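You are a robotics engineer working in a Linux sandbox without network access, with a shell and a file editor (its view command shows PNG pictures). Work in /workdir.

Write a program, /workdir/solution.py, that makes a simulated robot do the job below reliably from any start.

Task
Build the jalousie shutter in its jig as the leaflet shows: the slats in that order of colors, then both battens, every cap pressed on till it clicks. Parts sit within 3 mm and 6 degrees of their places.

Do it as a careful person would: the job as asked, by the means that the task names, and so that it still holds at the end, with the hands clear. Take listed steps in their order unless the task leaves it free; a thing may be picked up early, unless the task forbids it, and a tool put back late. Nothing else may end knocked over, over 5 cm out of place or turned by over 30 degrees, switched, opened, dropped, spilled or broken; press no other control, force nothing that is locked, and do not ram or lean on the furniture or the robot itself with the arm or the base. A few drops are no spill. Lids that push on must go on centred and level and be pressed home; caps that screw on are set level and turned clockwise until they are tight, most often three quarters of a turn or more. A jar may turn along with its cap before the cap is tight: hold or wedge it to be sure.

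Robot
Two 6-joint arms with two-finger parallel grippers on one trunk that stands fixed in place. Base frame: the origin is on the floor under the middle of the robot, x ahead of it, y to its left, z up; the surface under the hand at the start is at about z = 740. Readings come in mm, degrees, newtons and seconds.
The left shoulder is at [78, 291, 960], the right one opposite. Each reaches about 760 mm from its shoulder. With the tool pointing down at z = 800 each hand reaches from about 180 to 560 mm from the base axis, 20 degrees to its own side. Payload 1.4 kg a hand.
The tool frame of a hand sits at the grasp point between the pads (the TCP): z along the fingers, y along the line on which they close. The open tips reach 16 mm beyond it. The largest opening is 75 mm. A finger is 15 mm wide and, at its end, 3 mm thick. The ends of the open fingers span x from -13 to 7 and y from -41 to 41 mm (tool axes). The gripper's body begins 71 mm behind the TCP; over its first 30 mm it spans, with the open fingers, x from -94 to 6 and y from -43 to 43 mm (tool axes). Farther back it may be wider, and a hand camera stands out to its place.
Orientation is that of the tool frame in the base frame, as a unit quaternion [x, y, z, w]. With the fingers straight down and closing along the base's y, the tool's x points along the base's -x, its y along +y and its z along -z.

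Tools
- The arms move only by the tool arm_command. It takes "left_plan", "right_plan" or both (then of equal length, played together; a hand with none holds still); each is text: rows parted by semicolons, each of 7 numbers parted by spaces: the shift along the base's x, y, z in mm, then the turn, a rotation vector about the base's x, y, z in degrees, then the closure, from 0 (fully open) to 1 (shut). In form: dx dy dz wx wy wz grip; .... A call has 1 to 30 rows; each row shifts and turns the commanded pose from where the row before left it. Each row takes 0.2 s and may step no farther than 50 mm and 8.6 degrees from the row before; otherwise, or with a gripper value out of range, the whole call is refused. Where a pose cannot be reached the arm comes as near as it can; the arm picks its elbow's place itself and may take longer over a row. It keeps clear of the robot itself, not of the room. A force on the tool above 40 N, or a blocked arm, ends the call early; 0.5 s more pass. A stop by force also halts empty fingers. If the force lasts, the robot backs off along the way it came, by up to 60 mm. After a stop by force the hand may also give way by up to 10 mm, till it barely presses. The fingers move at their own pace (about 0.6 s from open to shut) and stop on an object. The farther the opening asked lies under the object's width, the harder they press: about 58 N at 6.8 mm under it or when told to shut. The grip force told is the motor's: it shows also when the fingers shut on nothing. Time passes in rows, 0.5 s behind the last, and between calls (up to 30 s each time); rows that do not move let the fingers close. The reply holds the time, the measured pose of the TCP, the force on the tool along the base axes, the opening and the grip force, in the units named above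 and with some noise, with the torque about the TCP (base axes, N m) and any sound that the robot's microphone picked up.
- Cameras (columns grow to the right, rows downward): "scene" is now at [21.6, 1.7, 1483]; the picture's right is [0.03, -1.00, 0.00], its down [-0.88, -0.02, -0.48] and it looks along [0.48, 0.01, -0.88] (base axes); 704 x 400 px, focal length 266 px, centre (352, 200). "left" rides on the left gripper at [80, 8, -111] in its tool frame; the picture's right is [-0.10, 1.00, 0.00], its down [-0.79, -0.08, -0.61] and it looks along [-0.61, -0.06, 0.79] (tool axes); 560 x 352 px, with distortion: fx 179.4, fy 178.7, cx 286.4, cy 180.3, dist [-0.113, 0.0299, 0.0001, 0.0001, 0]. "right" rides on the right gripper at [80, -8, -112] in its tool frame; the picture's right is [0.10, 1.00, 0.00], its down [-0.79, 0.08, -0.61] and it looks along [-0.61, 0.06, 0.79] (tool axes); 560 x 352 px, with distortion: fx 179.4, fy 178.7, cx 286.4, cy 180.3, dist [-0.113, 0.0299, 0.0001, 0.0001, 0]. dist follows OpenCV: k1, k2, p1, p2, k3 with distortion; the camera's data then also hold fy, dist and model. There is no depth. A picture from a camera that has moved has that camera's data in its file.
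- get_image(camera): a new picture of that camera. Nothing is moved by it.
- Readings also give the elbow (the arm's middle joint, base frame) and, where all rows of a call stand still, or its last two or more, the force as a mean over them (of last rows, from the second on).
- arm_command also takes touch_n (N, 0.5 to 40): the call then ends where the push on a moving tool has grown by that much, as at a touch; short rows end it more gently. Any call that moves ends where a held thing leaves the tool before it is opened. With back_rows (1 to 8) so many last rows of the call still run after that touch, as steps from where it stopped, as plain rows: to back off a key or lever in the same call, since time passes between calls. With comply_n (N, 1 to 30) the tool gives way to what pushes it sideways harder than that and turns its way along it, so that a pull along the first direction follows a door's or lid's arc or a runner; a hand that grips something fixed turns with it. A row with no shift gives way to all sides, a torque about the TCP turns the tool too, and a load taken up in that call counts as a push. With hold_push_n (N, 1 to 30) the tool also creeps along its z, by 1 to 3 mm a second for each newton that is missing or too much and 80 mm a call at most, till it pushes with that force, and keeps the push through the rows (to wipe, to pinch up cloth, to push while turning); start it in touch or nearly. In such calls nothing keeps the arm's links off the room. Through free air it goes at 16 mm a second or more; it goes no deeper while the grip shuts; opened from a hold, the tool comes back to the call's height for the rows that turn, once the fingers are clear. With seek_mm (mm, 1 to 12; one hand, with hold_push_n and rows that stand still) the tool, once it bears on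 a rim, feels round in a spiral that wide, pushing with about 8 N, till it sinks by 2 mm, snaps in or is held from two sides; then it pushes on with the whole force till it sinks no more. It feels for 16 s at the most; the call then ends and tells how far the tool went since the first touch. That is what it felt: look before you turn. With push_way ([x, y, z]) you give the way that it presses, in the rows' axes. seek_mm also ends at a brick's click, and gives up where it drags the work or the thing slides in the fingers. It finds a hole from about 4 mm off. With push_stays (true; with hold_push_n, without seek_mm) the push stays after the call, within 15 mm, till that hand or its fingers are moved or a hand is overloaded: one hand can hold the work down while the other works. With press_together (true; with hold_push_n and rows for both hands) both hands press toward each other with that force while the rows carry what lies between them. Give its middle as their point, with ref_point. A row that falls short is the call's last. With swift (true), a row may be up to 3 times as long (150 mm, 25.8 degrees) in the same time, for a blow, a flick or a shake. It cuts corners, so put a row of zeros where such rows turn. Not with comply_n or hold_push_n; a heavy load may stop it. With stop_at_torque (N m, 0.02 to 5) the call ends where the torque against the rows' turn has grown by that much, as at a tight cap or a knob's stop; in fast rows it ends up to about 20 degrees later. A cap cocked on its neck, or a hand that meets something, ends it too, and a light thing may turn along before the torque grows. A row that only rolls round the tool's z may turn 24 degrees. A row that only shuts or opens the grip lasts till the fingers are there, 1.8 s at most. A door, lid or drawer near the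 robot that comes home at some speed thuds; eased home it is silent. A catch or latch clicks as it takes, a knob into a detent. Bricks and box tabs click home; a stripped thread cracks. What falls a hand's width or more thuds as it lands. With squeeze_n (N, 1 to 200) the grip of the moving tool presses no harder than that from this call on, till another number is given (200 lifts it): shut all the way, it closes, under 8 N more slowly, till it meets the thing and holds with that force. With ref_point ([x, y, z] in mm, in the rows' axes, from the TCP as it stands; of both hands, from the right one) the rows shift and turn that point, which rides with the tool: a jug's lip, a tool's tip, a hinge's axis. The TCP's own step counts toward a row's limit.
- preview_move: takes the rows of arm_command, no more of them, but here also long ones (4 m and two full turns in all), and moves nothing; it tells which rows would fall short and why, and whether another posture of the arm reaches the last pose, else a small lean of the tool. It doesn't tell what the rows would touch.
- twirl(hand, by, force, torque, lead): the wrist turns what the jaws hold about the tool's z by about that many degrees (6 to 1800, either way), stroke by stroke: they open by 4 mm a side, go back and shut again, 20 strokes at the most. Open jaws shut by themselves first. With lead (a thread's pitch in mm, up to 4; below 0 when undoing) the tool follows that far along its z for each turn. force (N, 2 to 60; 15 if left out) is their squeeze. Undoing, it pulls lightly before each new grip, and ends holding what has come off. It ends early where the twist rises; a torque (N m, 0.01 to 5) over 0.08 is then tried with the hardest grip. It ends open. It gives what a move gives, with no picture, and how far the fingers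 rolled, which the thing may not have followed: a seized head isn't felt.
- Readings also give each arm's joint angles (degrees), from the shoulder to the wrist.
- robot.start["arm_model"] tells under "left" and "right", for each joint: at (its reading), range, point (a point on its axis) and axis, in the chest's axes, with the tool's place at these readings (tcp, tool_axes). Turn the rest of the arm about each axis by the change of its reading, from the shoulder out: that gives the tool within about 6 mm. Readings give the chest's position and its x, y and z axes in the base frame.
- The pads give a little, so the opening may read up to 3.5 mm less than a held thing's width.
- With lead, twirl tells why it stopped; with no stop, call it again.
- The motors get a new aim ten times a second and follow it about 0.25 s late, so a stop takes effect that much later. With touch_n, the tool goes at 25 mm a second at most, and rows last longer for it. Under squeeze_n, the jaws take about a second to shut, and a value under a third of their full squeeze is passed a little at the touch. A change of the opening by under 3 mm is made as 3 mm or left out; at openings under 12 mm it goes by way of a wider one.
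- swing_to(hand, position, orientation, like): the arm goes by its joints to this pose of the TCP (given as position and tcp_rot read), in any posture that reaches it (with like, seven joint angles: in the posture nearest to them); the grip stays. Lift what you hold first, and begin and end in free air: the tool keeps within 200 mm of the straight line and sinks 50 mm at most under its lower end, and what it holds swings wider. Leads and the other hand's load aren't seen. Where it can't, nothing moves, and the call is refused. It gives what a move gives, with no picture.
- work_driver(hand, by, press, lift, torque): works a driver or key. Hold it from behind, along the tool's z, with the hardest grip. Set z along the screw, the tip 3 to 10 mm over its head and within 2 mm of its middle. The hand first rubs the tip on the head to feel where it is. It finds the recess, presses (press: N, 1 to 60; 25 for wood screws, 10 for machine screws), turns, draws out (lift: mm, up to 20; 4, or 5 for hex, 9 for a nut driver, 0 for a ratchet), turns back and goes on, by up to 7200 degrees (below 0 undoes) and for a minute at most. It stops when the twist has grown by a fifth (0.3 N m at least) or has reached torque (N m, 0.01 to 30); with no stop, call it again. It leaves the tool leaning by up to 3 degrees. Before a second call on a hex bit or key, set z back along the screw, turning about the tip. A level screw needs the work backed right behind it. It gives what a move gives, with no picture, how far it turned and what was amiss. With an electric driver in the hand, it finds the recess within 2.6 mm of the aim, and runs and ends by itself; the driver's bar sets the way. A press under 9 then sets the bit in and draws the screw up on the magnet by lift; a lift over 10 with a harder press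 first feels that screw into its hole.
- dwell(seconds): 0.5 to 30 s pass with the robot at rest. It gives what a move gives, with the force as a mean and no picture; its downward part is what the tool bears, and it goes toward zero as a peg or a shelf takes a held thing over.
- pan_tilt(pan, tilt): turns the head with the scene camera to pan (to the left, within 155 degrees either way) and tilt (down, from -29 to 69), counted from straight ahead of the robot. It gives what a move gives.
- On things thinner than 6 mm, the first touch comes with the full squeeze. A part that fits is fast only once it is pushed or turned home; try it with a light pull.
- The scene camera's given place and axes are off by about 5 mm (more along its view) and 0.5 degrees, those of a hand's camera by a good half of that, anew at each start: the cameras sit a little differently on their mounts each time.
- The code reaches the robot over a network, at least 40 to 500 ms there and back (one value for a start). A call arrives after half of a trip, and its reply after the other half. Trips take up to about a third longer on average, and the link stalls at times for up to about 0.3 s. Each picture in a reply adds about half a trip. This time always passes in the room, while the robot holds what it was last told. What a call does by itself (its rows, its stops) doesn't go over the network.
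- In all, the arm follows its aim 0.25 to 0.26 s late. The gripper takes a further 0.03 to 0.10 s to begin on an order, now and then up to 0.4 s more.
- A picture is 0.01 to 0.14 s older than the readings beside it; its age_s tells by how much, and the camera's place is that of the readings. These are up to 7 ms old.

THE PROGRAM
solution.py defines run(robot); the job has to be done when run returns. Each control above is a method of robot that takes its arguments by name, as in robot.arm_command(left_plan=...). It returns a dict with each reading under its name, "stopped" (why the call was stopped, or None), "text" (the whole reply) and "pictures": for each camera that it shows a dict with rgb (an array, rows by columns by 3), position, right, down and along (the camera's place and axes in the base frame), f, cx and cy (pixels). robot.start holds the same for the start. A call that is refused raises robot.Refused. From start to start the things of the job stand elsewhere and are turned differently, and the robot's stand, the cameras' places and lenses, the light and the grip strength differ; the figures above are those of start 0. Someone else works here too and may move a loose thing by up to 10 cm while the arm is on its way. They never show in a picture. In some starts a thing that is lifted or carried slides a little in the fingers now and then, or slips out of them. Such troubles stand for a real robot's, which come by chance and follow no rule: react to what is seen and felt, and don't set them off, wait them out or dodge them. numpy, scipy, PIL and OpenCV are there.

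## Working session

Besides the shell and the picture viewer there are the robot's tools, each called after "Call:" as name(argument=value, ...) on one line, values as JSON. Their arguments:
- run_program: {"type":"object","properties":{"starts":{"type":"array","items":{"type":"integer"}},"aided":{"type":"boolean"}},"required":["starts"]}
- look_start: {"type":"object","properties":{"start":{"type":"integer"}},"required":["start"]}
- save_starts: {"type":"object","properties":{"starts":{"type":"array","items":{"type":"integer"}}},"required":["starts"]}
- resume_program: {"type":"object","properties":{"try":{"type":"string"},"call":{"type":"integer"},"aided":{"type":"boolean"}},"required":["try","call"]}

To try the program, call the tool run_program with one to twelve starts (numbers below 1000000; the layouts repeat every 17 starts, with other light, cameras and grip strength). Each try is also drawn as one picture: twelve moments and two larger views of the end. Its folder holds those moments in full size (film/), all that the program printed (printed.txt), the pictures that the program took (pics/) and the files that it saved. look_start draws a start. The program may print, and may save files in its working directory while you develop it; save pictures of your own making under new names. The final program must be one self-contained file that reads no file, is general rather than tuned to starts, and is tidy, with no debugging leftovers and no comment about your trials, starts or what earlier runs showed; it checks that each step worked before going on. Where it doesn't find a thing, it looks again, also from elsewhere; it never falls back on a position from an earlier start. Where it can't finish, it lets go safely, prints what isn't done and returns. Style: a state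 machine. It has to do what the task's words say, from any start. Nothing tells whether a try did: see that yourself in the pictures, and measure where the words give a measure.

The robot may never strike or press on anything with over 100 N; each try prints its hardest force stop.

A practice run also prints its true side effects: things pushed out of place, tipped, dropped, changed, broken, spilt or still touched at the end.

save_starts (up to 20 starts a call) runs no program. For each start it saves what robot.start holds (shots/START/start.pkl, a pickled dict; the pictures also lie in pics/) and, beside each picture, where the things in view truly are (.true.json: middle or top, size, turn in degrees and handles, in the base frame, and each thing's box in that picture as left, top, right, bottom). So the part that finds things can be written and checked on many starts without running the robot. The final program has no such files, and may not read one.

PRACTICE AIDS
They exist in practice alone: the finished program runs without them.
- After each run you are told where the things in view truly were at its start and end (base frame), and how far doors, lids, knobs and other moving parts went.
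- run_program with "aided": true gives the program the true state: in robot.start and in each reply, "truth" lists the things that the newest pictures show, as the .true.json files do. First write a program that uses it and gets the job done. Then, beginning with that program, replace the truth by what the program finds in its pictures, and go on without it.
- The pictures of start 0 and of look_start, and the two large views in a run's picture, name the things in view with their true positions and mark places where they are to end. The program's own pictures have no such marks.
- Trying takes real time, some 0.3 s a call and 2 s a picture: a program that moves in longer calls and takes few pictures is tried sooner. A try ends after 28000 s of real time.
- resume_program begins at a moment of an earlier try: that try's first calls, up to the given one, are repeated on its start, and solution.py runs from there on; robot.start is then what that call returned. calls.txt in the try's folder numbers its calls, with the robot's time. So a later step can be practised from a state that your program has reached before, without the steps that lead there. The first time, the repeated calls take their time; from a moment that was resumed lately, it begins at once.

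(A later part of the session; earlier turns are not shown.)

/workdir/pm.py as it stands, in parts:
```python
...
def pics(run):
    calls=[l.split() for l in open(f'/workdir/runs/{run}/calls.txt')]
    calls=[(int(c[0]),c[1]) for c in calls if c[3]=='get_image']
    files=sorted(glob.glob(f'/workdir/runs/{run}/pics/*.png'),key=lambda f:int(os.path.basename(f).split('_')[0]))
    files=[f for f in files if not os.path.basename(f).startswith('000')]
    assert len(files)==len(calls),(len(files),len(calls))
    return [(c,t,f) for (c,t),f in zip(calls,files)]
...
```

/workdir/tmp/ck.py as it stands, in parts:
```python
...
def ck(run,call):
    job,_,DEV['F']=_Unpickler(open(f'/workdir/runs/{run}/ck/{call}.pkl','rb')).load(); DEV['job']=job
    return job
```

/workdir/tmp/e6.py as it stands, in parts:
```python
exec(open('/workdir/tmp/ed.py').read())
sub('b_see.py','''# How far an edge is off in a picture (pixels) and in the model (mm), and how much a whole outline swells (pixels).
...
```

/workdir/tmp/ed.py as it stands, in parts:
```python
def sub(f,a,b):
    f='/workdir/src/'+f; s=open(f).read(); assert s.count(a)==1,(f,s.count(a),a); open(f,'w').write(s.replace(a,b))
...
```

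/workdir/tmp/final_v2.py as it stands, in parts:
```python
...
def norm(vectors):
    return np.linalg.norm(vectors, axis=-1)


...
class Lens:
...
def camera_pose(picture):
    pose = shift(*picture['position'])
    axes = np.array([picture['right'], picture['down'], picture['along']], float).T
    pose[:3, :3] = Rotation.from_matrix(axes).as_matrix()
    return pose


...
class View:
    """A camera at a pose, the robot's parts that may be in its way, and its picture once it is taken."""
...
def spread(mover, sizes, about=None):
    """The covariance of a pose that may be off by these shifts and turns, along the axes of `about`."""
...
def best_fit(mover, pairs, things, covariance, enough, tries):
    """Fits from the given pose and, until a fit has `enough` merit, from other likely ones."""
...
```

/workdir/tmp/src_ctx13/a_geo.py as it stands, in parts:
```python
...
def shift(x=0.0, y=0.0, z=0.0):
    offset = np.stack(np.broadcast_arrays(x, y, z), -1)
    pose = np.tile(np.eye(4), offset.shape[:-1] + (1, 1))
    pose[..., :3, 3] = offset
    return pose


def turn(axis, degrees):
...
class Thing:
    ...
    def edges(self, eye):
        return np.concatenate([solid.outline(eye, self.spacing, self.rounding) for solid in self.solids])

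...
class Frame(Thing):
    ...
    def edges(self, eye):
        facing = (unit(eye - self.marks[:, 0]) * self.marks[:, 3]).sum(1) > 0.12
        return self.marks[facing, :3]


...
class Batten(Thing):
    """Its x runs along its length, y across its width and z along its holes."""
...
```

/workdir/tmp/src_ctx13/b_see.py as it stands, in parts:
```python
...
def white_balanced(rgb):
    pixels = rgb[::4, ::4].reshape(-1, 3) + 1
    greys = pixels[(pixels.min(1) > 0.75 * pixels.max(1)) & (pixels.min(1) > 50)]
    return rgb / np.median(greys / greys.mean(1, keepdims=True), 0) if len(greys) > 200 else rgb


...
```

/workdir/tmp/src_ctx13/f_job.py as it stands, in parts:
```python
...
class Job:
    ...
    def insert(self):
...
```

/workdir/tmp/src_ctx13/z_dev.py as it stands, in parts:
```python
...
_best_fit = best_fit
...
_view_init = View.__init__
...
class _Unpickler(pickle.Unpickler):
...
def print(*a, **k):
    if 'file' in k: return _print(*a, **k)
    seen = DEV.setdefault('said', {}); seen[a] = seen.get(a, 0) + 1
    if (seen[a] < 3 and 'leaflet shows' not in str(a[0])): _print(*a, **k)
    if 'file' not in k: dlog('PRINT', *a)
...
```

View /workdir/tmp/ends.png

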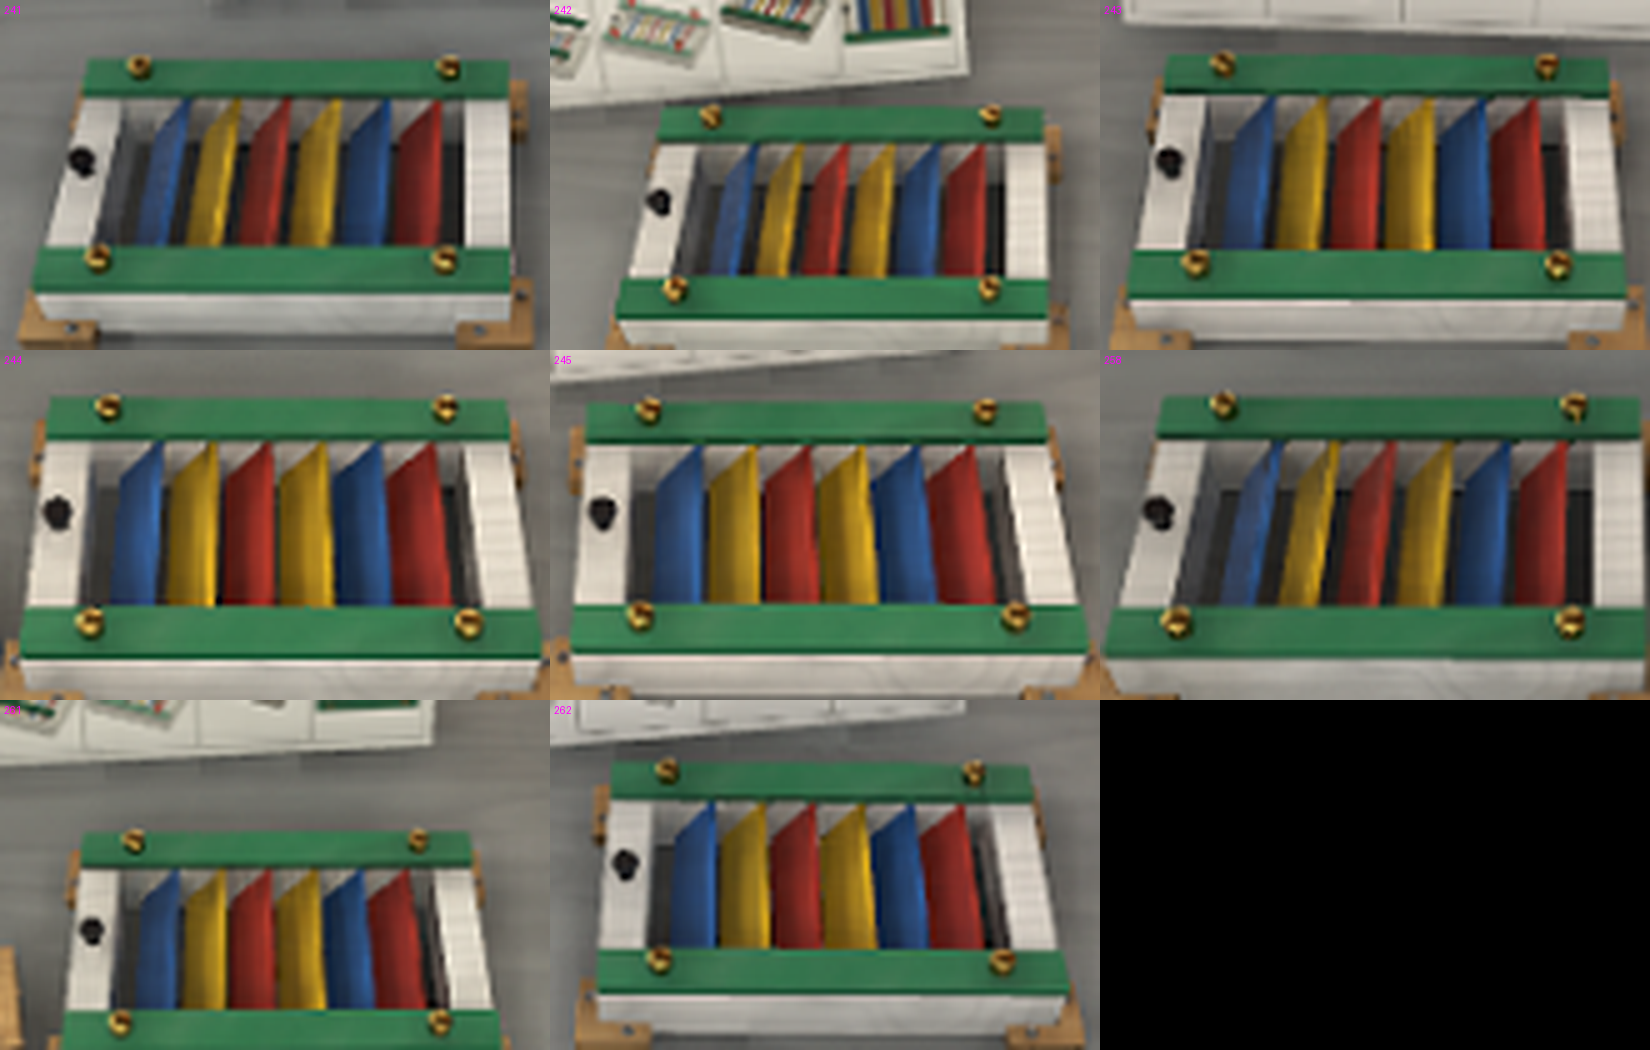

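View /workdir/tmp/s258.png

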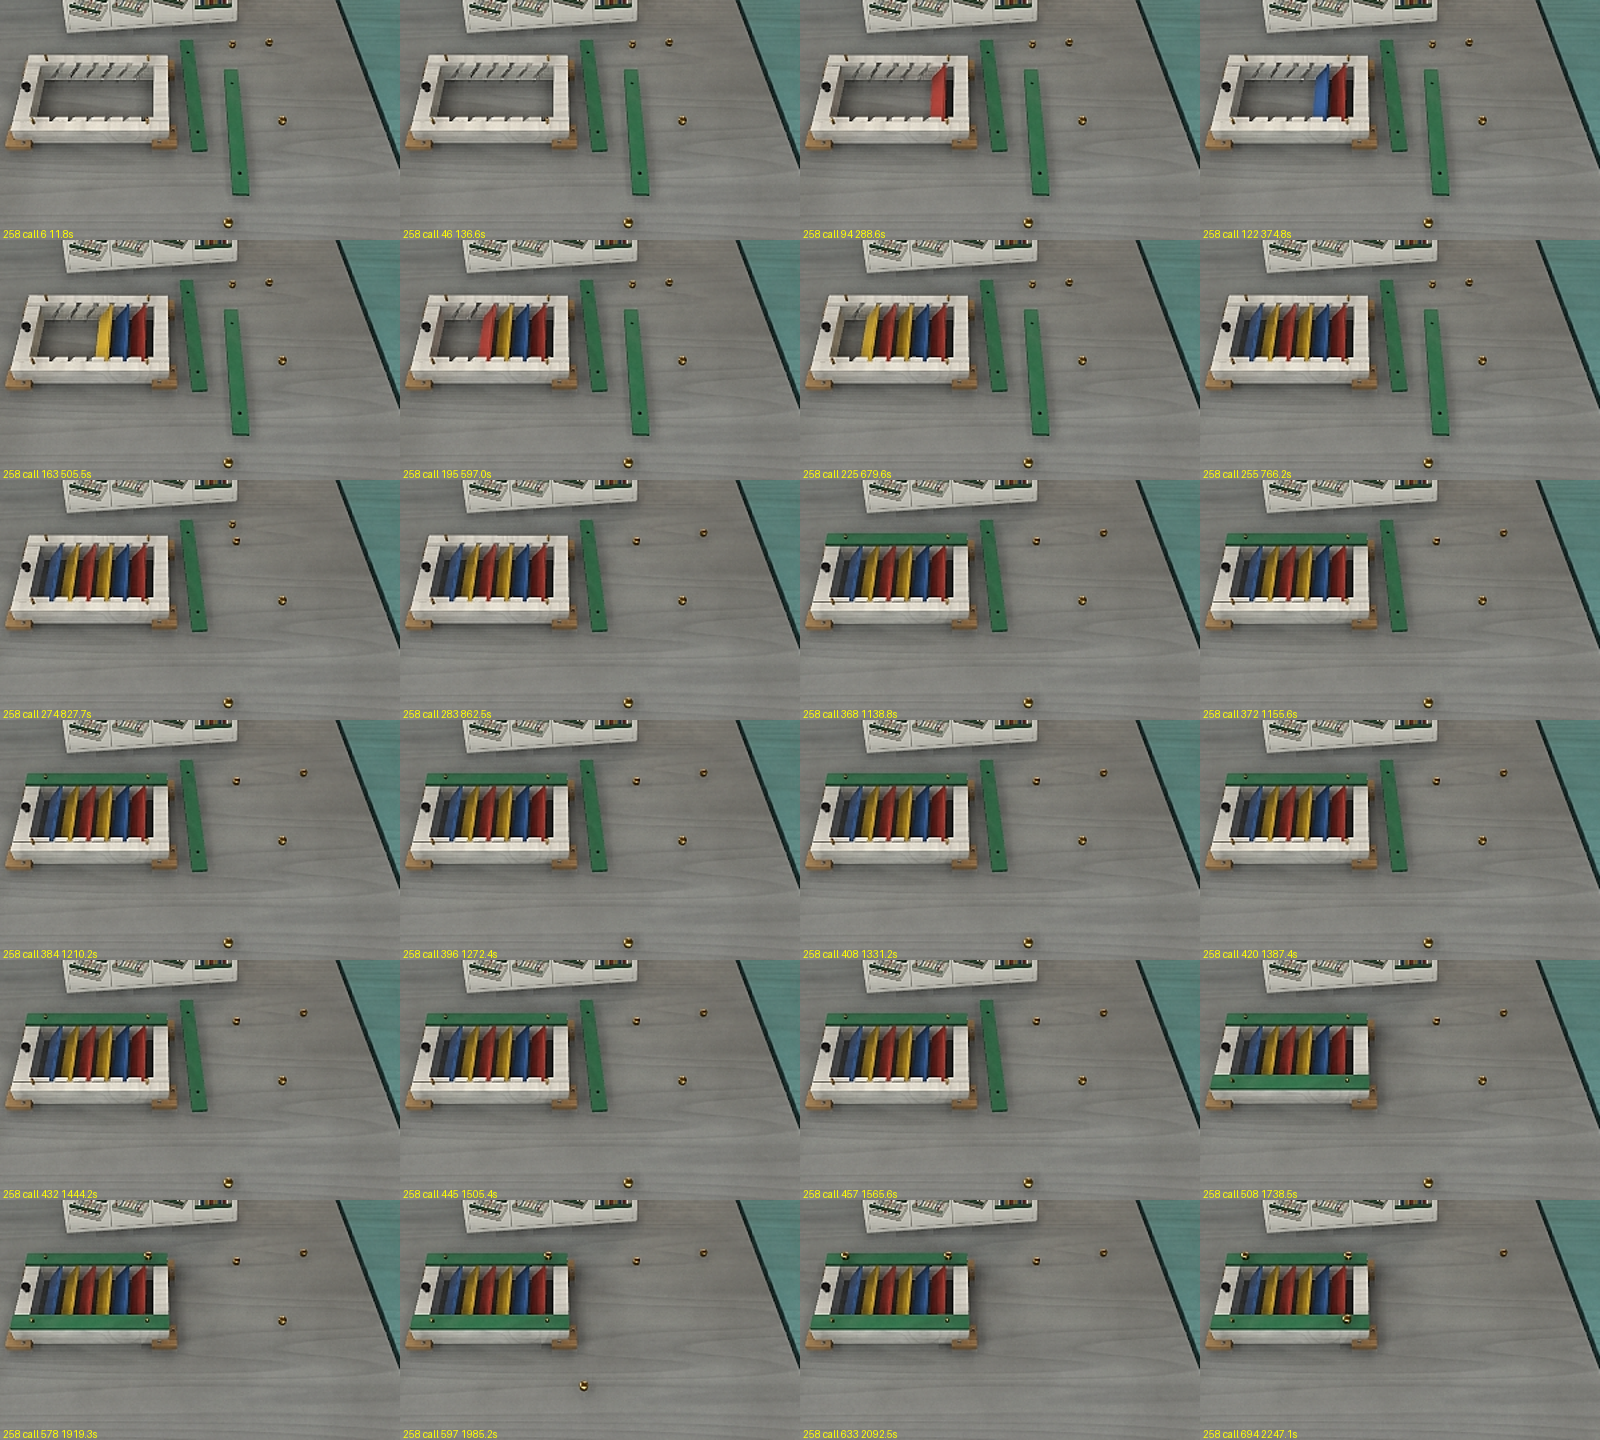

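```bash
cd /workdir && python3 - <<'E'
import sys
sys.path.insert(0,'/workdir')
from pm import pics
print([(c,f.split('_')[-1][:-4]) for c,t,f in pics('041_start258') if 366<=c<=475])
E
python3 pm.py 041_start258 369 396 4 0.75; sed -n 1,292p src/b_see.py
```

```text
[(368, 'scene'), (370, 'right'), (372, 'scene'), (375, 'left'), (379, 'right'), (382, 'right'), (384, 'scene'), (387, 'left'), (391, 'right'), (394, 'right'), (396, 'scene'), (399, 'left'), (403, 'right'), (406, 'right'), (408, 'scene'), (411, 'left'), (415, 'right'), (418, 'right'), (420, 'scene'), (423, 'left'), (427, 'right'), (430, 'right'), (432, 'scene'), (435, 'left'), (439, 'right'), (442, 'right'), (445, 'scene'), (448, 'left'), (452, 'right'), (455, 'right'), (457, 'scene'), (459, 'left'), (462, 'right'), (465, 'right'), (469, 'right'), (475, 'left')]


# ---------------------------------------------------------------- pictures

# Hue, its tolerance, and the saturation from which a colour counts in full.
HUES = {'red': (3, 12, 0.5), 'yellow': (48, 10, 0.55), 'blue': (218, 22, 0.35), 'green': (143, 20, 0.24),
        'brass': (42, 22, 0.45)}
# How far an edge is off in a picture (pixels) and in the model (mm), and how much an outline swells or shifts (pixels).
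NOISE, ROUGHNESS, FRINGE = 0.7, 0.4, 0.4


def sample(image, pixels):
    where = pixels.reshape(len(pixels), -1, 2).astype(np.float32)
    values = cv2.remap(image, where[..., 0], where[..., 1], cv2.INTER_LINEAR, borderMode=cv2.BORDER_REPLICATE)
    return values.reshape(pixels.shape[:-1] + image.shape[2:])


def white_balanced(rgb):
    pixels = rgb[::4, ::4].reshape(-1, 3) + 1
    greys = pixels[(pixels.min(1) > 0.75 * pixels.max(1)) & (pixels.min(1) > 50)]
    return rgb / np.median(greys / greys.mean(1, keepdims=True), 0) if len(greys) > 200 else rgb


class Lens:
    def __init__(self, picture):
        self.focal = np.array([picture['f'], picture.get('fy', picture['f'])], float)
        self.centre = np.array([picture['cx'], picture['cy']], float)
        self.distortion = np.array(picture.get('dist', np.zeros(5)), float)
        self.size = np.array(picture['rgb'].shape[1::-1])

    def pixels(self, points):
        """Where points, given in the camera's axes, appear."""
        flat = points[..., :2] / np.maximum(points[..., 2:], 1.0)
        square = np.minimum((flat ** 2).sum(-1, keepdims=True), 25.0)
        k1, k2, p1, p2, k3 = self.distortion
        skew = 2 * flat[..., :1] * flat[..., 1:] * (p1, p2) + (square + 2 * flat ** 2) * (p2, p1)
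        return (flat * (1 + square * (k1 + square * (k2 + square * k3))) + skew) * self.focal + self.centre

    def rays(self, pixels):
        if not len(pixels):
            return np.zeros((0, 3))
        flat = (np.asarray(pixels, float).reshape(-1, 1, 2) - self.centre) / self.focal
        flat = cv2.undistortPointsIter(flat, np.eye(3), self.distortion, None, None, (cv2.TERM_CRITERIA_COUNT, 30, 0))
        return unit(np.c_[flat[:, 0], np.ones(len(flat))])

    def covers(self, points, border=4):
        pixels = self.pixels(points)
        return (points[..., Z] > 15) & (pixels > border).all(-1) & (pixels < self.size - 1 - border).all(-1)


def camera_pose(picture):
    pose = shift(*picture['position'])
    axes = np.array([picture['right'], picture['down'], picture['along']], float).T
    pose[:3, :3] = Rotation.from_matrix(axes).as_matrix()
    return pose


def hidden(points, eye, things, grown):
    result = np.zeros(len(points), bool)
    for thing in things:
        back = inverse(thing.pose)
        local, local_eye = carry(back, points), carry(back, eye[None])[0]
        for solid in thing.solids:
            result |= solid.hides(local, local_eye, grown)
    return result


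class View:
    """A camera at a pose, the robot's parts that may be in its way, and its picture once it is taken."""

    def __init__(self, lens, pose, robot_parts, rgb=None):
        self.lens, self.pose, self.robot_parts, self.shades = lens, pose, robot_parts, {}
        if rgb is not None:
            self.rgb = white_balanced(np.asarray(rgb, np.float32))
            self.hue, saturation, value = cv2.split(cv2.cvtColor(self.rgb, cv2.COLOR_RGB2HSV))
            self.saturation = saturation * value / (value + 8)

    def shade(self, colour):
        """An image that rises by about one from the surroundings into a thing of this colour."""
        if colour not in self.shades:
            if colour not in HUES:
                self.shades[colour] = {'white': self.rgb.min(2) / 20, 'black': self.rgb.max(2) / -30,
                                       'bronze': self.rgb[..., 2] / -20}[colour]
            else:
                hue, tolerance, full = HUES[colour]
                off = np.abs((self.hue - hue + 180) % 360 - 180)
                self.shades[colour] = (np.clip((tolerance - off) / 5 + 1, 0, 1)
                                       * np.clip(self.saturation / full * 1.6 - 0.6, 0, 1.3))
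        return self.shades[colour]

    def project(self, points):
        return self.lens.pixels(carry(inverse(self.pose), points))

    def on_level(self, pixels, height):
        """Where the rays through these pixels meet a level plane."""
        rays, eye = self.lens.rays(pixels) @ self.pose[:3, :3].T, self.pose[:3, 3]
        return eye + rays * (height - eye[Z]) / np.minimum(rays[:, Z:], -1e-3)

    def shows(self, points, others):
        eye = self.pose[:3, 3]
        return (self.lens.covers(carry(inverse(self.pose), points))
                & ~hidden(points, eye, others, 0.5) & ~hidden(points, eye, self.robot_parts, 1.5))

    def before_green(self, points, things):
        """Tells which points have a batten behind them; another batten does not stand out from it."""
        eye = self.pose[:3, 3]
        return hidden(eye + 10 * (points - eye), eye, [thing for thing in things if thing.colour == 'green'], 2.0)

    def before_yellow(self, points, things):
        """Tells which points have a yellow slat in the frame behind them; brass does not stand out from it."""
        eye = self.pose[:3, 3]
        top, floor = (eye + (points - eye) * (height - eye[Z]) / np.minimum(points[:, Z:] - eye[Z], -1.0)
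                      for height in (TABLE + FRAME_TOP, TABLE + FRAME_TOP / 2))
        yellow, green = ([thing for thing in things if thing.colour == colour] for colour in ('yellow', 'green'))
        return hidden(floor, eye, yellow, 3.0) & ~hidden(top, eye, green, -1.5)


class Edges:
    """The edge points of a thing that a view should show."""

    def __init__(self, view, thing, things):
        self.view, self.thing = view, thing
        rows = thing.edges(carry(inverse(thing.pose), view.pose[None, :3, 3])[0])
        points, eye = carry(thing.pose, rows[:, 0]), view.pose[:3, 3]
        others = [other for other in things if other is not thing]
        shown = view.shows(points, others) & ~hidden(points, eye, [thing], -0.2 - 0.3 * thing.rounding)
        if isinstance(thing, Batten):
            shown &= ~view.before_green(points, others)
        if isinstance(thing, Cap):
            within = carry(thing.pose, rows[:, 0] + 2.5 * rows[:, 2])
            shown &= ~view.before_yellow(points, things) & ~hidden(within, eye, view.robot_parts, 1.5)
        rows = rows[shown]
        self.points = carry(thing.pose, rows[:, 0])
        self.pixels = view.project(self.points)
        slopes = np.stack([(view.project(self.points + 0.01 * axis) - self.pixels) * 100 for axis in np.eye(3)], 2)
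        tangent, inward = (np.einsum('nij,nj->ni', slopes, rows[:, k] @ thing.pose[:3, :3].T) for k in (1, 2))
        self.tangents = unit(tangent)
        self.normals = self.tangents[:, ::-1] * (-1, 1)
        self.normals *= np.sign((self.normals * inward).sum(1))[:, None]
        self.gradients = np.einsum('ni,nij->nj', self.normals, slopes)
        self.tolerances = np.hypot(NOISE, ROUGHNESS * norm(self.gradients))
        self.offsets = self.trust = np.zeros(len(rows))

    def slopes(self, mover):
        """How the points move along their normals, in pixels, as the thing or the camera moves."""
        lever = np.cross(self.points - mover.pose[:3, 3], self.gradients) * np.radians(1)
        return np.c_[self.gradients, lever] * (-1 if mover is self.view else 1)

    def fringes(self, mover):
        """How they move as the whole outline swells, and as the picture of a camera that is taken as known shifts."""
        return np.c_[np.ones(len(self.points)), self.normals * (mover is not self.view)]

    def search(self, reach):
        """Finds the picture's edge near each point, along its normal."""
        if not len(self.points):
            return self
        steps = np.arange(-np.ceil(reach) - 3, np.ceil(reach) + 3.1, 0.5)
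        pixels = (self.pixels[:, None, None] + self.normals[:, None, None] * steps[:, None, None]
                  + self.tangents[:, None, None] * np.array([-0.8, 0, 0.8])[:, None])
        colours = sample(self.view.rgb, pixels).mean(2)
        shade = sample(self.view.shade(self.thing.colour), pixels).mean(2)
        change = colours[:, 2:] - colours[:, :-2]
        change = norm(change[:, :-2] + 2 * change[:, 1:-1] + change[:, 2:]) / 7
        before, peak, after, steps = change[:, :-2], change[:, 1:-1], change[:, 2:], steps[3:-3]
        trust = np.clip(shade[:, 5:-1] - shade[:, :-6], 0, 1) * np.clip(peak / 8 - 0.25, 0, 1)
        trust *= (peak >= before) & (peak > after)
        best = np.arange(len(trust)), (trust * np.sqrt(peak) * np.exp(-0.5 * (steps / reach) ** 2)).argmax(1)
        bend = np.minimum(before[best] - 2 * peak[best] + after[best], -1e-6)
        self.offsets = steps[best[1]] + np.clip(0.25 * (before[best] - after[best]) / bend, -0.5, 0.5)
        self.trust = trust[best]
        return self


def spread(mover, sizes, about=None):
    """The covariance of a pose that may be off by these shifts and turns, along the axes of `about`."""
    about = shift(*mover.pose[:3, 3]) if about is None else about
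    axes, slopes = about[:3, :3], np.zeros((6, 6))
    slopes[:3, :3] = slopes[3:, 3:] = axes
    slopes[:3, 3:] = np.cross(axes.T, mover.pose[:3, 3] - about[:3, 3]).T * np.radians(1)
    return slopes @ np.diag(np.square(sizes)) @ slopes.T


def blur(mover, pairs, things, covariance):
    """By how many pixels the edges may be off."""
    slopes = np.vstack([Edges(view, thing, things).slopes(mover) for view, thing in pairs])
    return np.sqrt(np.percentile(((slopes @ covariance) * slopes).sum(1), 80)) if len(slopes) else 0.0


class Fit:
    """Moves a thing or a camera until the pictured edges agree with the model's.

    `pairs` lists the views and things to compare, and `covariance` tells how far the pose may be off.
    `share` is the part of the edges that agree, `support` that part for the direction in which it is least,
    and `merit` a blend of the two; `surprise` tells by how many standard deviations the pose has moved.
    """

    def __init__(self, mover, pairs, things, covariance, guess=np.zeros(6)):
        start, prior = mover.pose, block_diag(inverse(covariance), np.eye(3 * len(pairs)) / FRINGE ** 2)
        mover.pose = moved(start, guess)
        reach = np.clip(blur(mover, pairs, things, covariance) * 1.5, 2, 8)
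        for radius in [*np.geomspace(reach, 1.5, 2 + int(np.log(reach) * 2.5)), 1.5]:
            self.edges = [Edges(view, thing, things).search(radius) for view, thing in pairs]
            offsets, trust, tolerances = (np.concatenate([getattr(edges, name) for edges in self.edges])
                                          for name in ('offsets', 'trust', 'tolerances'))
            fringes = block_diag(*[edges.fringes(mover) for edges in self.edges])
            slopes = np.c_[np.vstack([edges.slopes(mover) for edges in self.edges]), fringes] / tolerances[:, None]
            misses = offsets = offsets / tolerances
            pull = prior[:, :6] @ difference(mover.pose, start)
            for _ in range(5):
                weights = trust / (1 + (1.5 * misses / radius) ** 2) ** 2
                normal = slopes.T @ (slopes * weights[:, None]) + prior
                step = np.linalg.solve(normal, slopes.T @ (weights * offsets) + pull)
                misses = offsets - slopes @ step
            mover.pose = moved(mover.pose, step[:6])
        self.pose, self.covariance = mover.pose, inverse(normal)[:6, :6]
        self.information, self.pull = inverse(self.covariance) - prior[:6, :6], slopes[:, :6].T @ (weights * misses)
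        agree = (np.abs(misses) < 1.15) & (trust > 0.25)
        self.count, self.share = int(agree.sum()), agree.sum() / max(len(agree), 1)
        self.support = eigvalsh(slopes[agree].T @ slopes[agree] + prior / 20, slopes.T @ slopes + prior / 20)[0]
        self.merit, change = (2 * self.share + self.support) / 3, difference(start, mover.pose)
        self.surprise = np.sqrt(change @ prior[:6, :6] @ change)


def best_fit(mover, pairs, things, covariance, enough, tries):
    """Fits from the given pose and, until a fit has `enough` merit, from other likely ones."""
    start, best, chance = mover.pose, None, np.random.default_rng(0)
    for attempt in range(tries):
        mover.pose = start
        fit = Fit(mover, pairs, things, covariance, chance.multivariate_normal(np.zeros(6), covariance) * (attempt > 0))
        if best is None or fit.count * fit.merit ** 2 > best.count * best.merit ** 2:
            best = fit
        if best.merit >= enough:
            break
    mover.pose = best.pose
    return best


def hollowness(view, cap, things):
    """How much a dark hole speaks for a cap's mouth being where its pose has it; zero if the mouth is not shown."""
    rings = carry(cap.pose @ turn(Z, np.arange(0.0, 360.0, 20.0)), MOUTH + grid((1.0, 5.8), (0,), (0,)))
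    if unit(view.pose[:3, 3] - cap.place()) @ cap.pose[:3, Z] > -0.35 or not view.shows(rings[:, 0], things).all():
        return 0.0
    hole, ring = sample(view.rgb, view.project(rings))[..., :2].mean(2).T
    return np.clip(0.75 - np.percentile(hole, 25) / (np.percentile(ring, 20) + 1), -0.2, 0.3)


def find_attitude(cap, views, things):
    """Finds whether a cap stands, lies, or rests on its dome."""
    heading, tilt = np.vstack([(0, 0), (0, 180), grid(np.arange(0, 360, 20), (90,))]).T
    height = np.where(tilt == 90, CAP_RADIUS, CAP_HEIGHT / 2)
    others, scores, poses = [thing for thing in things if thing is not cap], [], []
    for cap.pose in shift(*cap.place()[:2], TABLE + height) @ turn(Z, heading) @ turn(Y, tilt):
        fit = Fit(cap, [(view, cap) for view in views], things, spread(cap, (1.5, 1.5, 0.5, 0.3, 0.3, 6)))
        scores.append(fit.share + sum(hollowness(view, cap, others) for view in views) + 0.05 * cap.stands())
        poses.append(fit.pose)
    cap.pose = poses[np.argmax(scores)]


def turn_to_frame(view, frame, things, swing):
    """Turns a camera, by up to `swing` about each axis, to where the frame's edges lie best."""
    edges = Edges(view, frame, things)
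    if not len(edges.points):
        return
    light = cv2.GaussianBlur(view.rgb.min(2), (0, 0), 1.5)
    rise = np.dstack([cv2.Sobel(light, cv2.CV_32F, 1, 0), cv2.Sobel(light, cv2.CV_32F, 0, 1)]) / 8
    coarse, fine = np.arange(-swing, swing + 0.1, 1.5), np.arange(-swing, swing + 0.1, 0.6)
    turns = grid(fine, fine, coarse) @ view.pose[:3, :3].T
    flow = np.stack([edges.pixels - view.project(carry(moved(view.pose, np.r_[0, 0, 0, axis]) @ inverse(view.pose),
                                                       edges.points)) for axis in np.eye(3)])
    scores = []
    for part in np.array_split(turns, 8):
        found = sample(rise, edges.pixels + np.tensordot(part, flow, 1))
        scores.append(np.tanh(((found * edges.normals).sum(2) - np.abs((found * edges.tangents).sum(2))) / 4).sum(1))
    view.pose = moved(view.pose, np.r_[0, 0, 0, turns[np.concatenate(scores).argmax()]])


def sweep(view, thing, things, reach, step, yaws=(0.0,), width=1.2):
    """Slides and turns a thing on the table to where its outline stands out most; tells how much it does."""
    steps = np.arange(-reach, reach + 0.1, step)
    offsets, shade = grid(steps, steps, (0,)), view.shade(thing.colour)
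    start, best = thing.pose, (0.0, thing.pose)
    for yaw in yaws:
        thing.pose = moved(start, (0, 0, 0, 0, 0, yaw))
        edges = Edges(view, thing, things)
        few = slice(None, None, len(edges.points) // 70 + 1)
        if len(edges.points) > 5:
            pixels, across = view.project(edges.points[few] + offsets[:, None]), edges.normals[few] * width
            scores = np.clip(sample(shade, pixels + across) - sample(shade, pixels - across), -0.5, 1).mean(1)
            if scores.max() > best[0]:
                best = scores.max(), shift(*offsets[scores.argmax()]) @ thing.pose
    thing.pose = best[1]
    return best[0]
```

View /workdir/tmp/z.png

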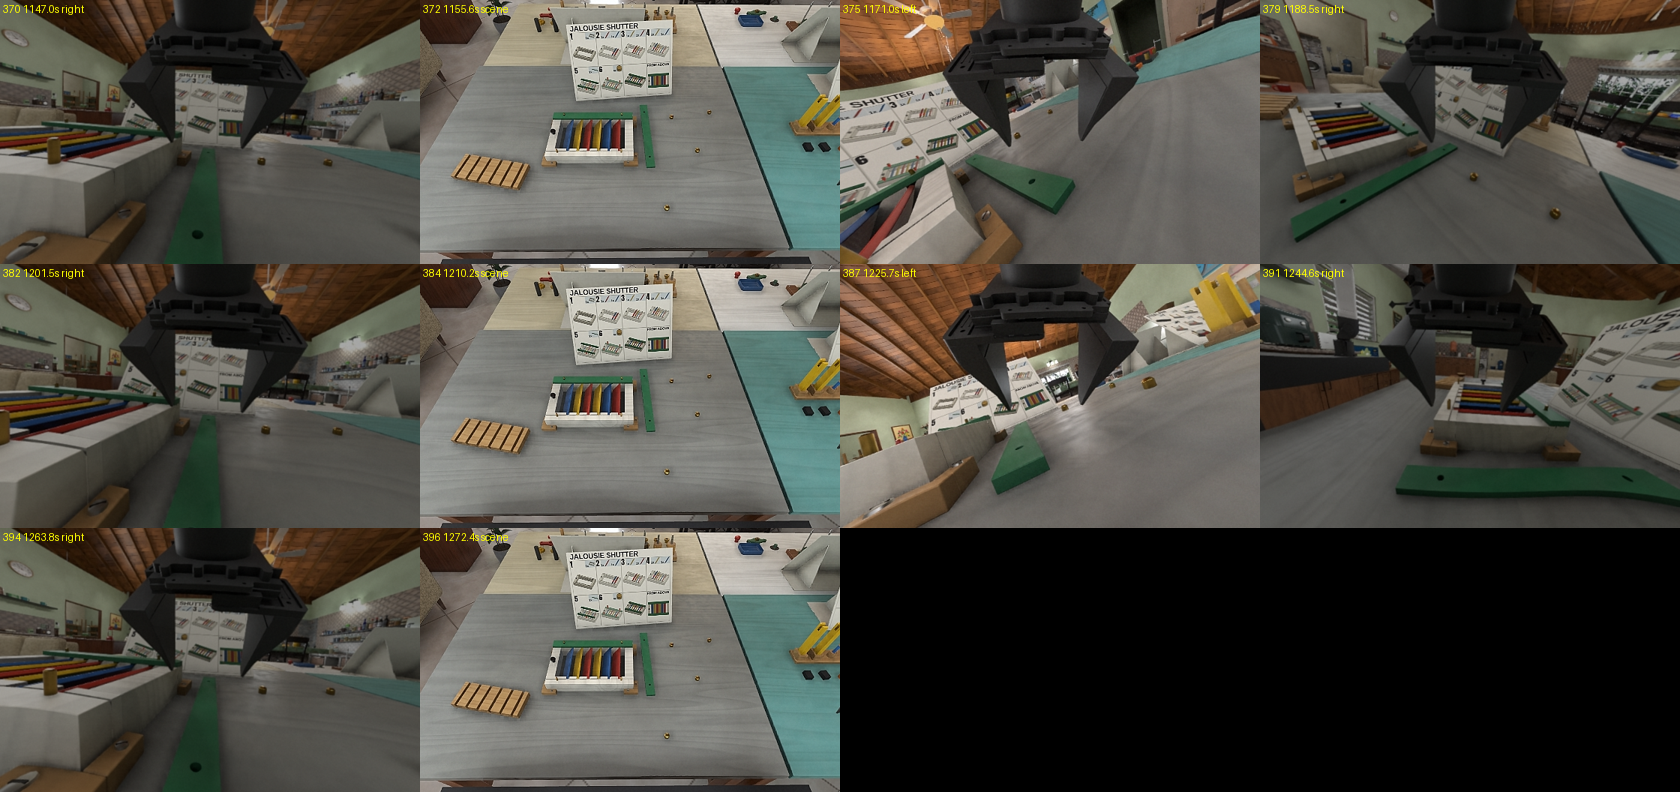

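```bash
cd /workdir && cat ovz.py | head -40; cat > tmp/dark.py <<'E'
import sys,json,glob,numpy as np,cv2
sys.path.insert(0,'/workdir'); sys.path.insert(0,'/workdir/tmp')
from pm import pics
import final_v2 as S
from PIL import Image
np.set_printoptions(suppress=True,precision=2,linewidth=200)
def load(f):
    d=json.load(open(f[:-4]+'.json')); d['rgb']=np.asarray(Image.open(f).convert('RGB')); return d
P={c:f for c,t,f in pics('041_start258')}
for c in (370,382,394,406,418,465,469):
    p=load(P[c]); lens=S.Lens(p)
    out=[]
    for gain in (1,1.3,1.6):
        v=S.View(lens,S.camera_pose(p),[],p['rgb']*float(gain))
        b=S.Batten(S.shift(628,-76,744.5)@S.turn(S.Z,3.0)) if True else None
        cov=S.spread(v,(6,6,6,2.5,2.5,2.5))
        fit=S.best_fit(v,[(v,b)],[b],cov,0.9,60)
        e=fit.edges[0]
        out.append('g%.1f share %.2f n %d trust med %.2f'%(gain,fit.share,len(e.points),np.median(e.trust)))
    print(c,'median',np.median(p['rgb']),'p90',np.percentile(p['rgb'],90),'p99',np.percentile(p['rgb'],99),out)
E
grep -n "class Batten" -A22 src/a_geo.py; grep -n "class Thing" -A14 src/a_geo.py
```

```text
import cv2,numpy as np,sys
# ovz.py run fNNN ... [run fNNN ...] -> tmp/z.png ; crops around the marked points
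out=[]; S=330
for a in sys.argv[1:]:
    if '_' in a: run=a; continue
    im=cv2.imread(f'runs/{run}/ov/f{int(a):03d}.jpg'); h=704 if im.shape[1]==1120 else 800
    for k in range(im.shape[0]//h):
        v=im[k*h:(k+1)*h]; b,g,r=[v[...,i].astype(int) for i in range(3)]
        m=((g>190)&(r<110)&(b<110))|((r>190)&(b>190)&(g<110)); m[:24]=0
        ys,xs=np.nonzero(m)
        if len(xs)<3: c=cv2.resize(v,(S,S))
        else:
            x0,x1=np.percentile(xs,(1,99)); y0,y1=np.percentile(ys,(1,99)); s=int(max(x1-x0,y1-y0,70)/2+22); cx,cy=int((x0+x1)/2),int((y0+y1)/2)
            p=cv2.copyMakeBorder(v,s,s,s,s,cv2.BORDER_CONSTANT); c=cv2.resize(p[cy:cy+2*s,cx:cx+2*s],(S,S),interpolation=cv2.INTER_CUBIC)
        cv2.putText(c,f'{run[9:]}:{a}.{k}',(3,14),0,.5,(0,255,255),1); out.append(c)
cols=min(len(out),4 if len(out)>6 or len(out)==4 else 3); out+=[out[0]*0]*(-len(out)%cols)
cv2.imwrite('tmp/z.png',np.vstack([np.hstack(out[i:i+cols]) for i in range(0,len(out),cols)]))
265:class Batten(Thing):
266-    """Its x runs along its length, y across its width and z along its holes."""
267-    SOLID, rounding = box(*zip(-BATTEN_HALF, BATTEN_HALF)), 1.0
268-
269-    def __init__(self, pose):
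270-        super().__init__([self.SOLID], pose, 'green')
271-
272-
273-class Cap(Thing):
274-    """Its z runs from its mouth to its dome."""
275-    SOLID = lathe([(CAP_RADIUS, -7), (CAP_RADIUS, 3.6), (6.6, 5.2), (3.5, 6.5), (0.5, 7)])
276-    spacing = 2.0
277-
278-    def __init__(self, pose):
279-        super().__init__([self.SOLID], pose, 'brass')
280-
281-    def stands(self):
282-        return self.pose[Z, Z] > 0.9
283-
284-    def edges(self, eye):
285-        """From nearby the dome's outline is lost in its glints."""
286-        rows = super().edges(eye)
287-        return rows[(rows[:, 0, Z] < 3.5) | (norm(eye) > 400)]
158:class Thing:
159-    """A rigid thing in the room. One with a colour can be located by its edges."""
160-    spacing, rounding = 6.0, 0.0
161-
162-    def __init__(self, solids, pose, colour=None):
163-        self.solids, self.pose, self.colour = solids, pose, colour
164-
165-    def edges(self, eye):
166-        return np.concatenate([solid.outline(eye, self.spacing, self.rounding) for solid in self.solids])
167-
168-    def place(self):
169-        return self.pose[:3, 3]
170-
171-
172-def distance(points, things, far=60.0):
```

```bash
cd /workdir && timeout 550 python3 tmp/dark.py
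```

```text
370 median 69.0 p90 109.0 p99 149.0 ['g1.0 share 0.40 n 77 trust med 0.22', 'g1.3 share 0.86 n 77 trust med 0.35', 'g1.6 share 0.96 n 77 trust med 0.49']
382 median 67.0 p90 109.0 p99 144.0 ['g1.0 share 0.34 n 62 trust med 0.21', 'g1.3 share 0.92 n 62 trust med 0.34', 'g1.6 share 1.00 n 62 trust med 0.48']
394 median 69.0 p90 108.0 p99 147.0 ['g1.0 share 0.41 n 75 trust med 0.23', 'g1.3 share 0.87 n 75 trust med 0.38', 'g1.6 share 0.99 n 75 trust med 0.52']
406 median 67.0 p90 108.0 p99 144.0 ['g1.0 share 0.33 n 61 trust med 0.21', 'g1.3 share 0.95 n 61 trust med 0.34', 'g1.6 share 1.00 n 61 trust med 0.48']
418 median 65.0 p90 105.0 p99 141.0 ['g1.0 share 0.34 n 61 trust med 0.20', 'g1.3 share 0.90 n 61 trust med 0.34', 'g1.6 share 1.00 n 61 trust med 0.48']
465 median 74.0 p90 101.0 p99 145.0 ['g1.0 share 0.60 n 117 trust med 0.30', 'g1.3 share 0.84 n 117 trust med 0.47', 'g1.6 share 0.96 n 117 trust med 0.63']
469 median 66.0 p90 88.0 p99 128.0 ['g1.0 share 0.66 n 118 trust med 0.30', 'g1.3 share 0.92 n 118 trust med 0.47', 'g1.6 share 0.97 n 118 trust med 0.64']
```

```bash
cd /workdir && cat > tmp/bright.py <<'E'
import glob,numpy as np,cv2
rows=[]
for r in sorted(glob.glob('runs/03[13]_*')+glob.glob('runs/04[01]_*')):
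    for cam in ('left','right','scene'):
        fs=sorted(glob.glob(f'{r}/pics/*_{cam}.png'))[1::6]
        v=[]
        for f in fs:
            im=cv2.imread(f)[::4,::4].reshape(-1,3).astype(float); v.append([np.median(im),np.percentile(im,90),np.percentile(im,98)])
        v=np.array(v); rows.append((r[-3:],cam,np.median(v,0),v[:,1].min(),v[:,1].max()))
for cam in ('left','right','scene'):
    R=sorted([x for x in rows if x[1]==cam],key=lambda x:x[2][1])
    print(cam,'p90 quartiles',np.percentile([x[2][1] for x in R],(0,10,25,50,75,100)))
    for x in R[:6]: print('  ',x)
E
python3 tmp/bright.py; ls tmp/*.py | tr '\n' ' '; grep -n "rgb" src/[cdef]_*.py | cut -c1-170
```

```text
left p90 quartiles [137.    162.    166.375 176.75  185.    216.   ]
   ('261', 'left', array([ 81., 137., 159.]), np.float64(113.0), np.float64(153.0))
   ('258', 'left', array([ 99.5, 156.5, 197. ]), np.float64(127.0), np.float64(186.0))
   ('245', 'left', array([ 95., 158., 189.]), np.float64(136.0), np.float64(192.0))
   ('262', 'left', array([ 92., 160., 194.]), np.float64(125.0), np.float64(187.0))
   ('215', 'left', array([102.5, 162. , 193.5]), np.float64(127.0), np.float64(183.0))
   ('225', 'left', array([106., 162., 200.]), np.float64(138.0), np.float64(194.0))
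right p90 quartiles [103.    156.25  163.    174.75  180.625 221.   ]
   ('258', 'right', array([ 62., 103., 128.]), np.float64(85.0), np.float64(123.0))
   ('232', 'right', array([ 93., 150., 195.]), np.float64(139.0), np.float64(173.0))
   ('201', 'right', array([ 92., 152., 189.]), np.float64(124.0), np.float64(178.0))
   ('216', 'right', array([ 94.5, 155. , 192.5]), np.float64(127.0), np.float64(182.0))
   ('231', 'right', array([102.5, 155.5, 201.5]), np.float64(135.0), np.float64(175.0))
   ('210', 'right', array([ 99., 158., 189.]), np.float64(138.0), np.float64(173.0))
scene p90 quartiles [141.   174.   178.5  186.   194.25 237.  ]
   ('230', 'scene', array([ 91., 141., 181.]), np.float64(140.0), np.float64(141.0))
   ('235', 'scene', array([ 88., 150., 180.]), np.float64(149.0), np.float64(150.0))
   ('242', 'scene', array([ 97., 160., 190.]), np.float64(158.0), np.float64(160.0))
   ('203', 'scene', array([116., 173., 203.]), np.float64(171.0), np.float64(173.0))
   ('200', 'scene', array([105., 174., 204.]), np.float64(172.0), np.float64(174.0))
   ('219', 'scene', array([114., 174., 209.]), np.float64(173.0), np.float64(174.0))
tmp/ba0.py tmp/bright.py tmp/capsum.py tmp/ck.py tmp/common.py tmp/dark.py tmp/draw.py tmp/e1.py tmp/e2.py tmp/e3.py tmp/e4.py tmp/e5.py tmp/e6.py tmp/ed.py tmp/ed0.py tmp/ends.py tmp/final_v1.py tmp/final_v2.py tmp/fing.py tmp/fit1.py tmp/fit2.py tmp/fit3.py tmp/grips.py tmp/lag.py tmp/lay.py tmp/reach.py tmp/scenes.py tmp/stiff.py tmp/t1.py tmp/t10.py tmp/t11.py tmp/t12.py tmp/t13.py tmp/t14.py tmp/t15.py tmp/t16.py tmp/t17.py tmp/t2.py tmp/t20.py tmp/t21.py tmp/t22.py tmp/t23.py tmp/t24.py tmp/t25.py tmp/t3.py tmp/t30.py tmp/t31.py tmp/t32.py tmp/t33.py tmp/t4.py tmp/t40.py tmp/t41.py tmp/t42.py tmp/t43.py tmp/t44.py tmp/t45.py tmp/t46.py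 tmp/t47.py tmp/t48.py tmp/t49.py tmp/t5.py tmp/t50.py tmp/t51.py tmp/t52.py tmp/t53.py tmp/t54.py tmp/t55.py tmp/t56.py tmp/t57.py tmp/t58.py tmp/t59.py tmp/t6.py tmp/t60.py tmp/t61.py tmp/t62.py tmp/t63.py tmp/t64.py tmp/t65.py tmp/t66.py tmp/t67.py tmp/t68.py tmp/t69.py tmp/t7.py tmp/t70.py tmp/t71.py tmp/t72.py tmp/t73.py tmp/t74.py tmp/t75.py tmp/t76.py tmp/t77.py tmp/t78.py tmp/t79.py tmp/t8.py tmp/t80.py tmp/t81.py tmp/t9.py tmp/x1.py tmp/x2.py tmp/x5.py tmp/x6.py tmp/x7.py tmp/x8.py tmp/x9.py src/c_kin.py:393:        return picture['rgb']
src/d_survey.py:175:        profile = sample(view.rgb, view.project(spots).reshape(110, -1, 2)).mean(1)
src/f_job.py:29:        return View(Lens(picture), camera_pose(picture), robot, picture['rgb'])
src/f_job.py:39:    def view(self, arm, rgb):
src/f_job.py:41:        return View(arm.lens, pose, arm.body()[:3] + self.other(arm).body(), rgb)
src/f_job.py:43:    def orient(self, arm, rgb):
src/f_job.py:45:        view, things = self.view(arm, rgb), self.things()
src/f_job.py:60:        rgb = arm.snap()
src/f_job.py:61:        if arm.order is not self.oriented.get(arm) and self.orient(arm, rgb):
src/f_job.py:63:        return self.view(arm, rgb)
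src/f_job.py:103:                rgb = arm.snap()
src/f_job.py:104:                shots.append((arm.joints, arm.sense, rgb))
src/f_job.py:110:            for arm.joints, arm.sense, rgb in shots:
src/f_job.py:112:                if not self.orient(arm, rgb):
src/f_job.py:113:                    missed.append((arm.joints, arm.sense, rgb))
```

```bash
cd /workdir && cat tmp/ck.py; echo ------; cat tmp/t79.py | head -50; echo -----; cat tmp/ed.py
```

```text
import sys,os
os.environ.setdefault('OMP_NUM_THREADS','1')
from common import *
def load_all(run=None):
    src=''.join(open(f).read() for f in sorted(glob.glob('/workdir/src/[a-h]_*.py')))
    return src+"\nRESUME=STOP=PATCH=None\n"+open('/workdir/src/z_dev.py').read()
exec(load_all())
print=_print; DEV['log']=sys.stdout; DEV['robot']=None
def ck(run,call):
    job,_,DEV['F']=_Unpickler(open(f'/workdir/runs/{run}/ck/{call}.pkl','rb')).load(); DEV['job']=job
    return job
------
import re,glob,ast
import numpy as np
from collections import Counter
C=Counter()
for f in sorted(glob.glob('runs/0[23]*/dev.txt')):
    if f<'runs/029': continue
    L=open(f).read().split('\n'); st=None; seq=[]
    for l in L:
        if 'STATE' in l:
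            if st and st.startswith('press') and len(seq)>3:
                n=[i for i,s in enumerate([s for s in seq if s[0]=='F' and s[1]==3]) if s[3]]
                ends=[s[1] for s in seq if s[0]=='L']
                C[n[0] if n else ('early' if any(s[0]=='F' and s[3] for s in seq) else None)]+=1
                if not n or n[0]>=3 or any(s[0]=='P' for s in seq): print(f[5:17],st,ends,[s[2] if s[0]=='F' else 'P' for s in seq if s[0] in 'FP'],n)
            st=l.split('STATE ')[1]; seq=[]
        m=re.search(r'call arm_command \w+ (\d+) .*?F (\[.*?\])',l)
        if m: seq.append(('F',int(m[1]),ast.literal_eval(m[2])[2],'snap' in l))
        m=re.search(r'line end \w+ \[(.*?)\]',l)
        if m: seq.append(('L',float(m[1].split()[2])))
        if ' picture ' in l: seq.append(('P',))
print(C)
-----
def sub(f,a,b):
    f='/workdir/src/'+f; s=open(f).read(); assert s.count(a)==1,(f,s.count(a),a); open(f,'w').write(s.replace(a,b))
def between(f,a,b,new):
    f='/workdir/src/'+f; s=open(f).read(); assert s.count(a)==1,(f,s.count(a),a); i=s.index(a); j=s.index(b,i+1) if b else len(s); open(f,'w').write(s[:i]+new+s[j:])
```

```bash
cd /workdir && python3 - <<'E'
exec(open('/workdir/tmp/ed.py').read())
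sub('b_see.py','''def white_balanced(rgb):
    pixels = rgb[::4, ::4].reshape(-1, 3) + 1
''','''def balanced(rgb):
    """Brightens a dark picture, so that its edges count in full, and takes out the colour cast."""
    rgb = rgb * max(1.0, 160 / float(np.percentile(rgb[::4, ::4], 90) + 1))
    pixels = rgb[::4, ::4].reshape(-1, 3) + 1
''')
sub('b_see.py','self.rgb = white_balanced(','self.rgb = balanced(')
E
grep -n "white_balanced" src/*.py; cat > tmp/regress.py <<'E'
import sys,random,collections
sys.path.insert(0,'/workdir'); sys.path.insert(0,'/workdir/tmp')
exec(open('/workdir/tmp/ck.py').read())
from pm import pics
from PIL import Image
import final_v2
new,old=balanced,final_v2.white_balanced
random.seed(int(sys.argv[1])); res=collections.defaultdict(list); t0=time.time()
files=sorted(glob.glob('/workdir/runs/033_*/ov/f*.pkl')); random.shuffle(files); P={}
for f in files:
    if time.time()-t0>420: break
    run=f.split('/')[3]
    if run not in P: P[run]={c:g for c,t,g in pics(run)}
    mover,start,pairs,things,cov,_=_Unpickler(open(f,'rb')).load()
    views=list(dict.fromkeys(v for v,_ in pairs))
    if cov is None or not all(getattr(v,'source',None) for v in views): continue
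    kind=type(pairs[0][1]).__name__
    if kind=='Frame' and random.random()<0.6: continue
    raw=[np.asarray(Image.open(P[run][v.source[0]]).convert('RGB')) for v in views]; out=[]
    for fn,k in ((old,1),(new,1),(old,.55),(new,.55)):
        balanced=fn
        for v,r in zip(views,raw): _view_init(v,v.lens,v.pose,v.robot_parts,(r*k).round().astype(np.uint8))
        mover.pose=start; fit=_best_fit(mover,pairs,things,cov,0.8,3); out.append((fit.share,fit.pose,fit.count))
    if out[0][2]>=8: res[kind].append([o[0] for o in out]+[norm(o[1][:3,3]-out[0][1][:3,3]) for o in out[1:]])
for k,v in res.items():
    v=np.array(v); print(k,len(v),'share old/new/old dark/new dark',v[:,:4].mean(0),'below .55',(v[:,:4]<.55).sum(0),'shift p50',np.median(v[:,4:],0),'p95',np.percentile(v[:,4:],95,axis=0))
E
(cd tmp && (timeout 560 python3 regress.py 1 > r1.txt 2>&1 & timeout 560 python3 regress.py 2 > r2.txt 2>&1; wait); cat r1.txt r2.txt)
```

```text
Slat 210 share old/new/old dark/new dark [0.8  0.8  0.76 0.79] below .55 [10 10 13 11] shift p50 [0.   0.06 0.02] p95 [0.02 0.85 0.33]
Cap 107 share old/new/old dark/new dark [0.87 0.87 0.81 0.87] below .55 [ 3  3 14  3] shift p50 [0.   0.03 0.01] p95 [0.04 0.33 0.09]
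Frame 115 share old/new/old dark/new dark [0.89 0.89 0.85 0.88] below .55 [4 4 5 4] shift p50 [0.   0.03 0.01] p95 [0.   0.19 0.06]
Batten 77 share old/new/old dark/new dark [0.84 0.84 0.73 0.84] below .55 [ 6  6 15  6] shift p50 [0.   0.04 0.02] p95 [0.01 0.3  0.15]
Pin 61 share old/new/old dark/new dark [0.89 0.89 0.84 0.89] below .55 [0 0 5 0] shift p50 [0. 0. 0.] p95 [0. 0. 0.]
Leaflet 3 share old/new/old dark/new dark [0.89 0.89 0.81 0.88] below .55 [0 0 0 0] shift p50 [0.   0.18 0.02] p95 [0.   0.19 0.03]
Slat 196 share old/new/old dark/new dark [0.8  0.8  0.77 0.8 ] below .55 [ 8  8  9 10] shift p50 [0.   0.05 0.02] p95 [0.01 0.55 0.2 ]
Frame 120 share old/new/old dark/new dark [0.89 0.89 0.85 0.88] below .55 [4 4 7 4] shift p50 [0.   0.03 0.01] p95 [0.   0.23 0.07]
Cap 101 share old/new/old dark/new dark [0.89 0.89 0.83 0.88] below .55 [ 5  5 12  5] shift p50 [0.   0.03 0.01] p95 [0.02 0.21 0.07]
Batten 92 share old/new/old dark/new dark [0.86 0.86 0.73 0.85] below .55 [ 2  2 17  2] shift p50 [0.   0.04 0.01] p95 [0.01 0.21 0.09]
Pin 67 share old/new/old dark/new dark [0.89 0.89 0.85 0.9 ] below .55 [0 0 3 0] shift p50 [0. 0. 0.] p95 [0. 0. 0.]
Leaflet 3 share old/new/old dark/new dark [0.86 0.86 0.81 0.84] below .55 [0 0 0 0] shift p50 [0.   0.03 0.03] p95 [0.   0.21 0.05]
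```

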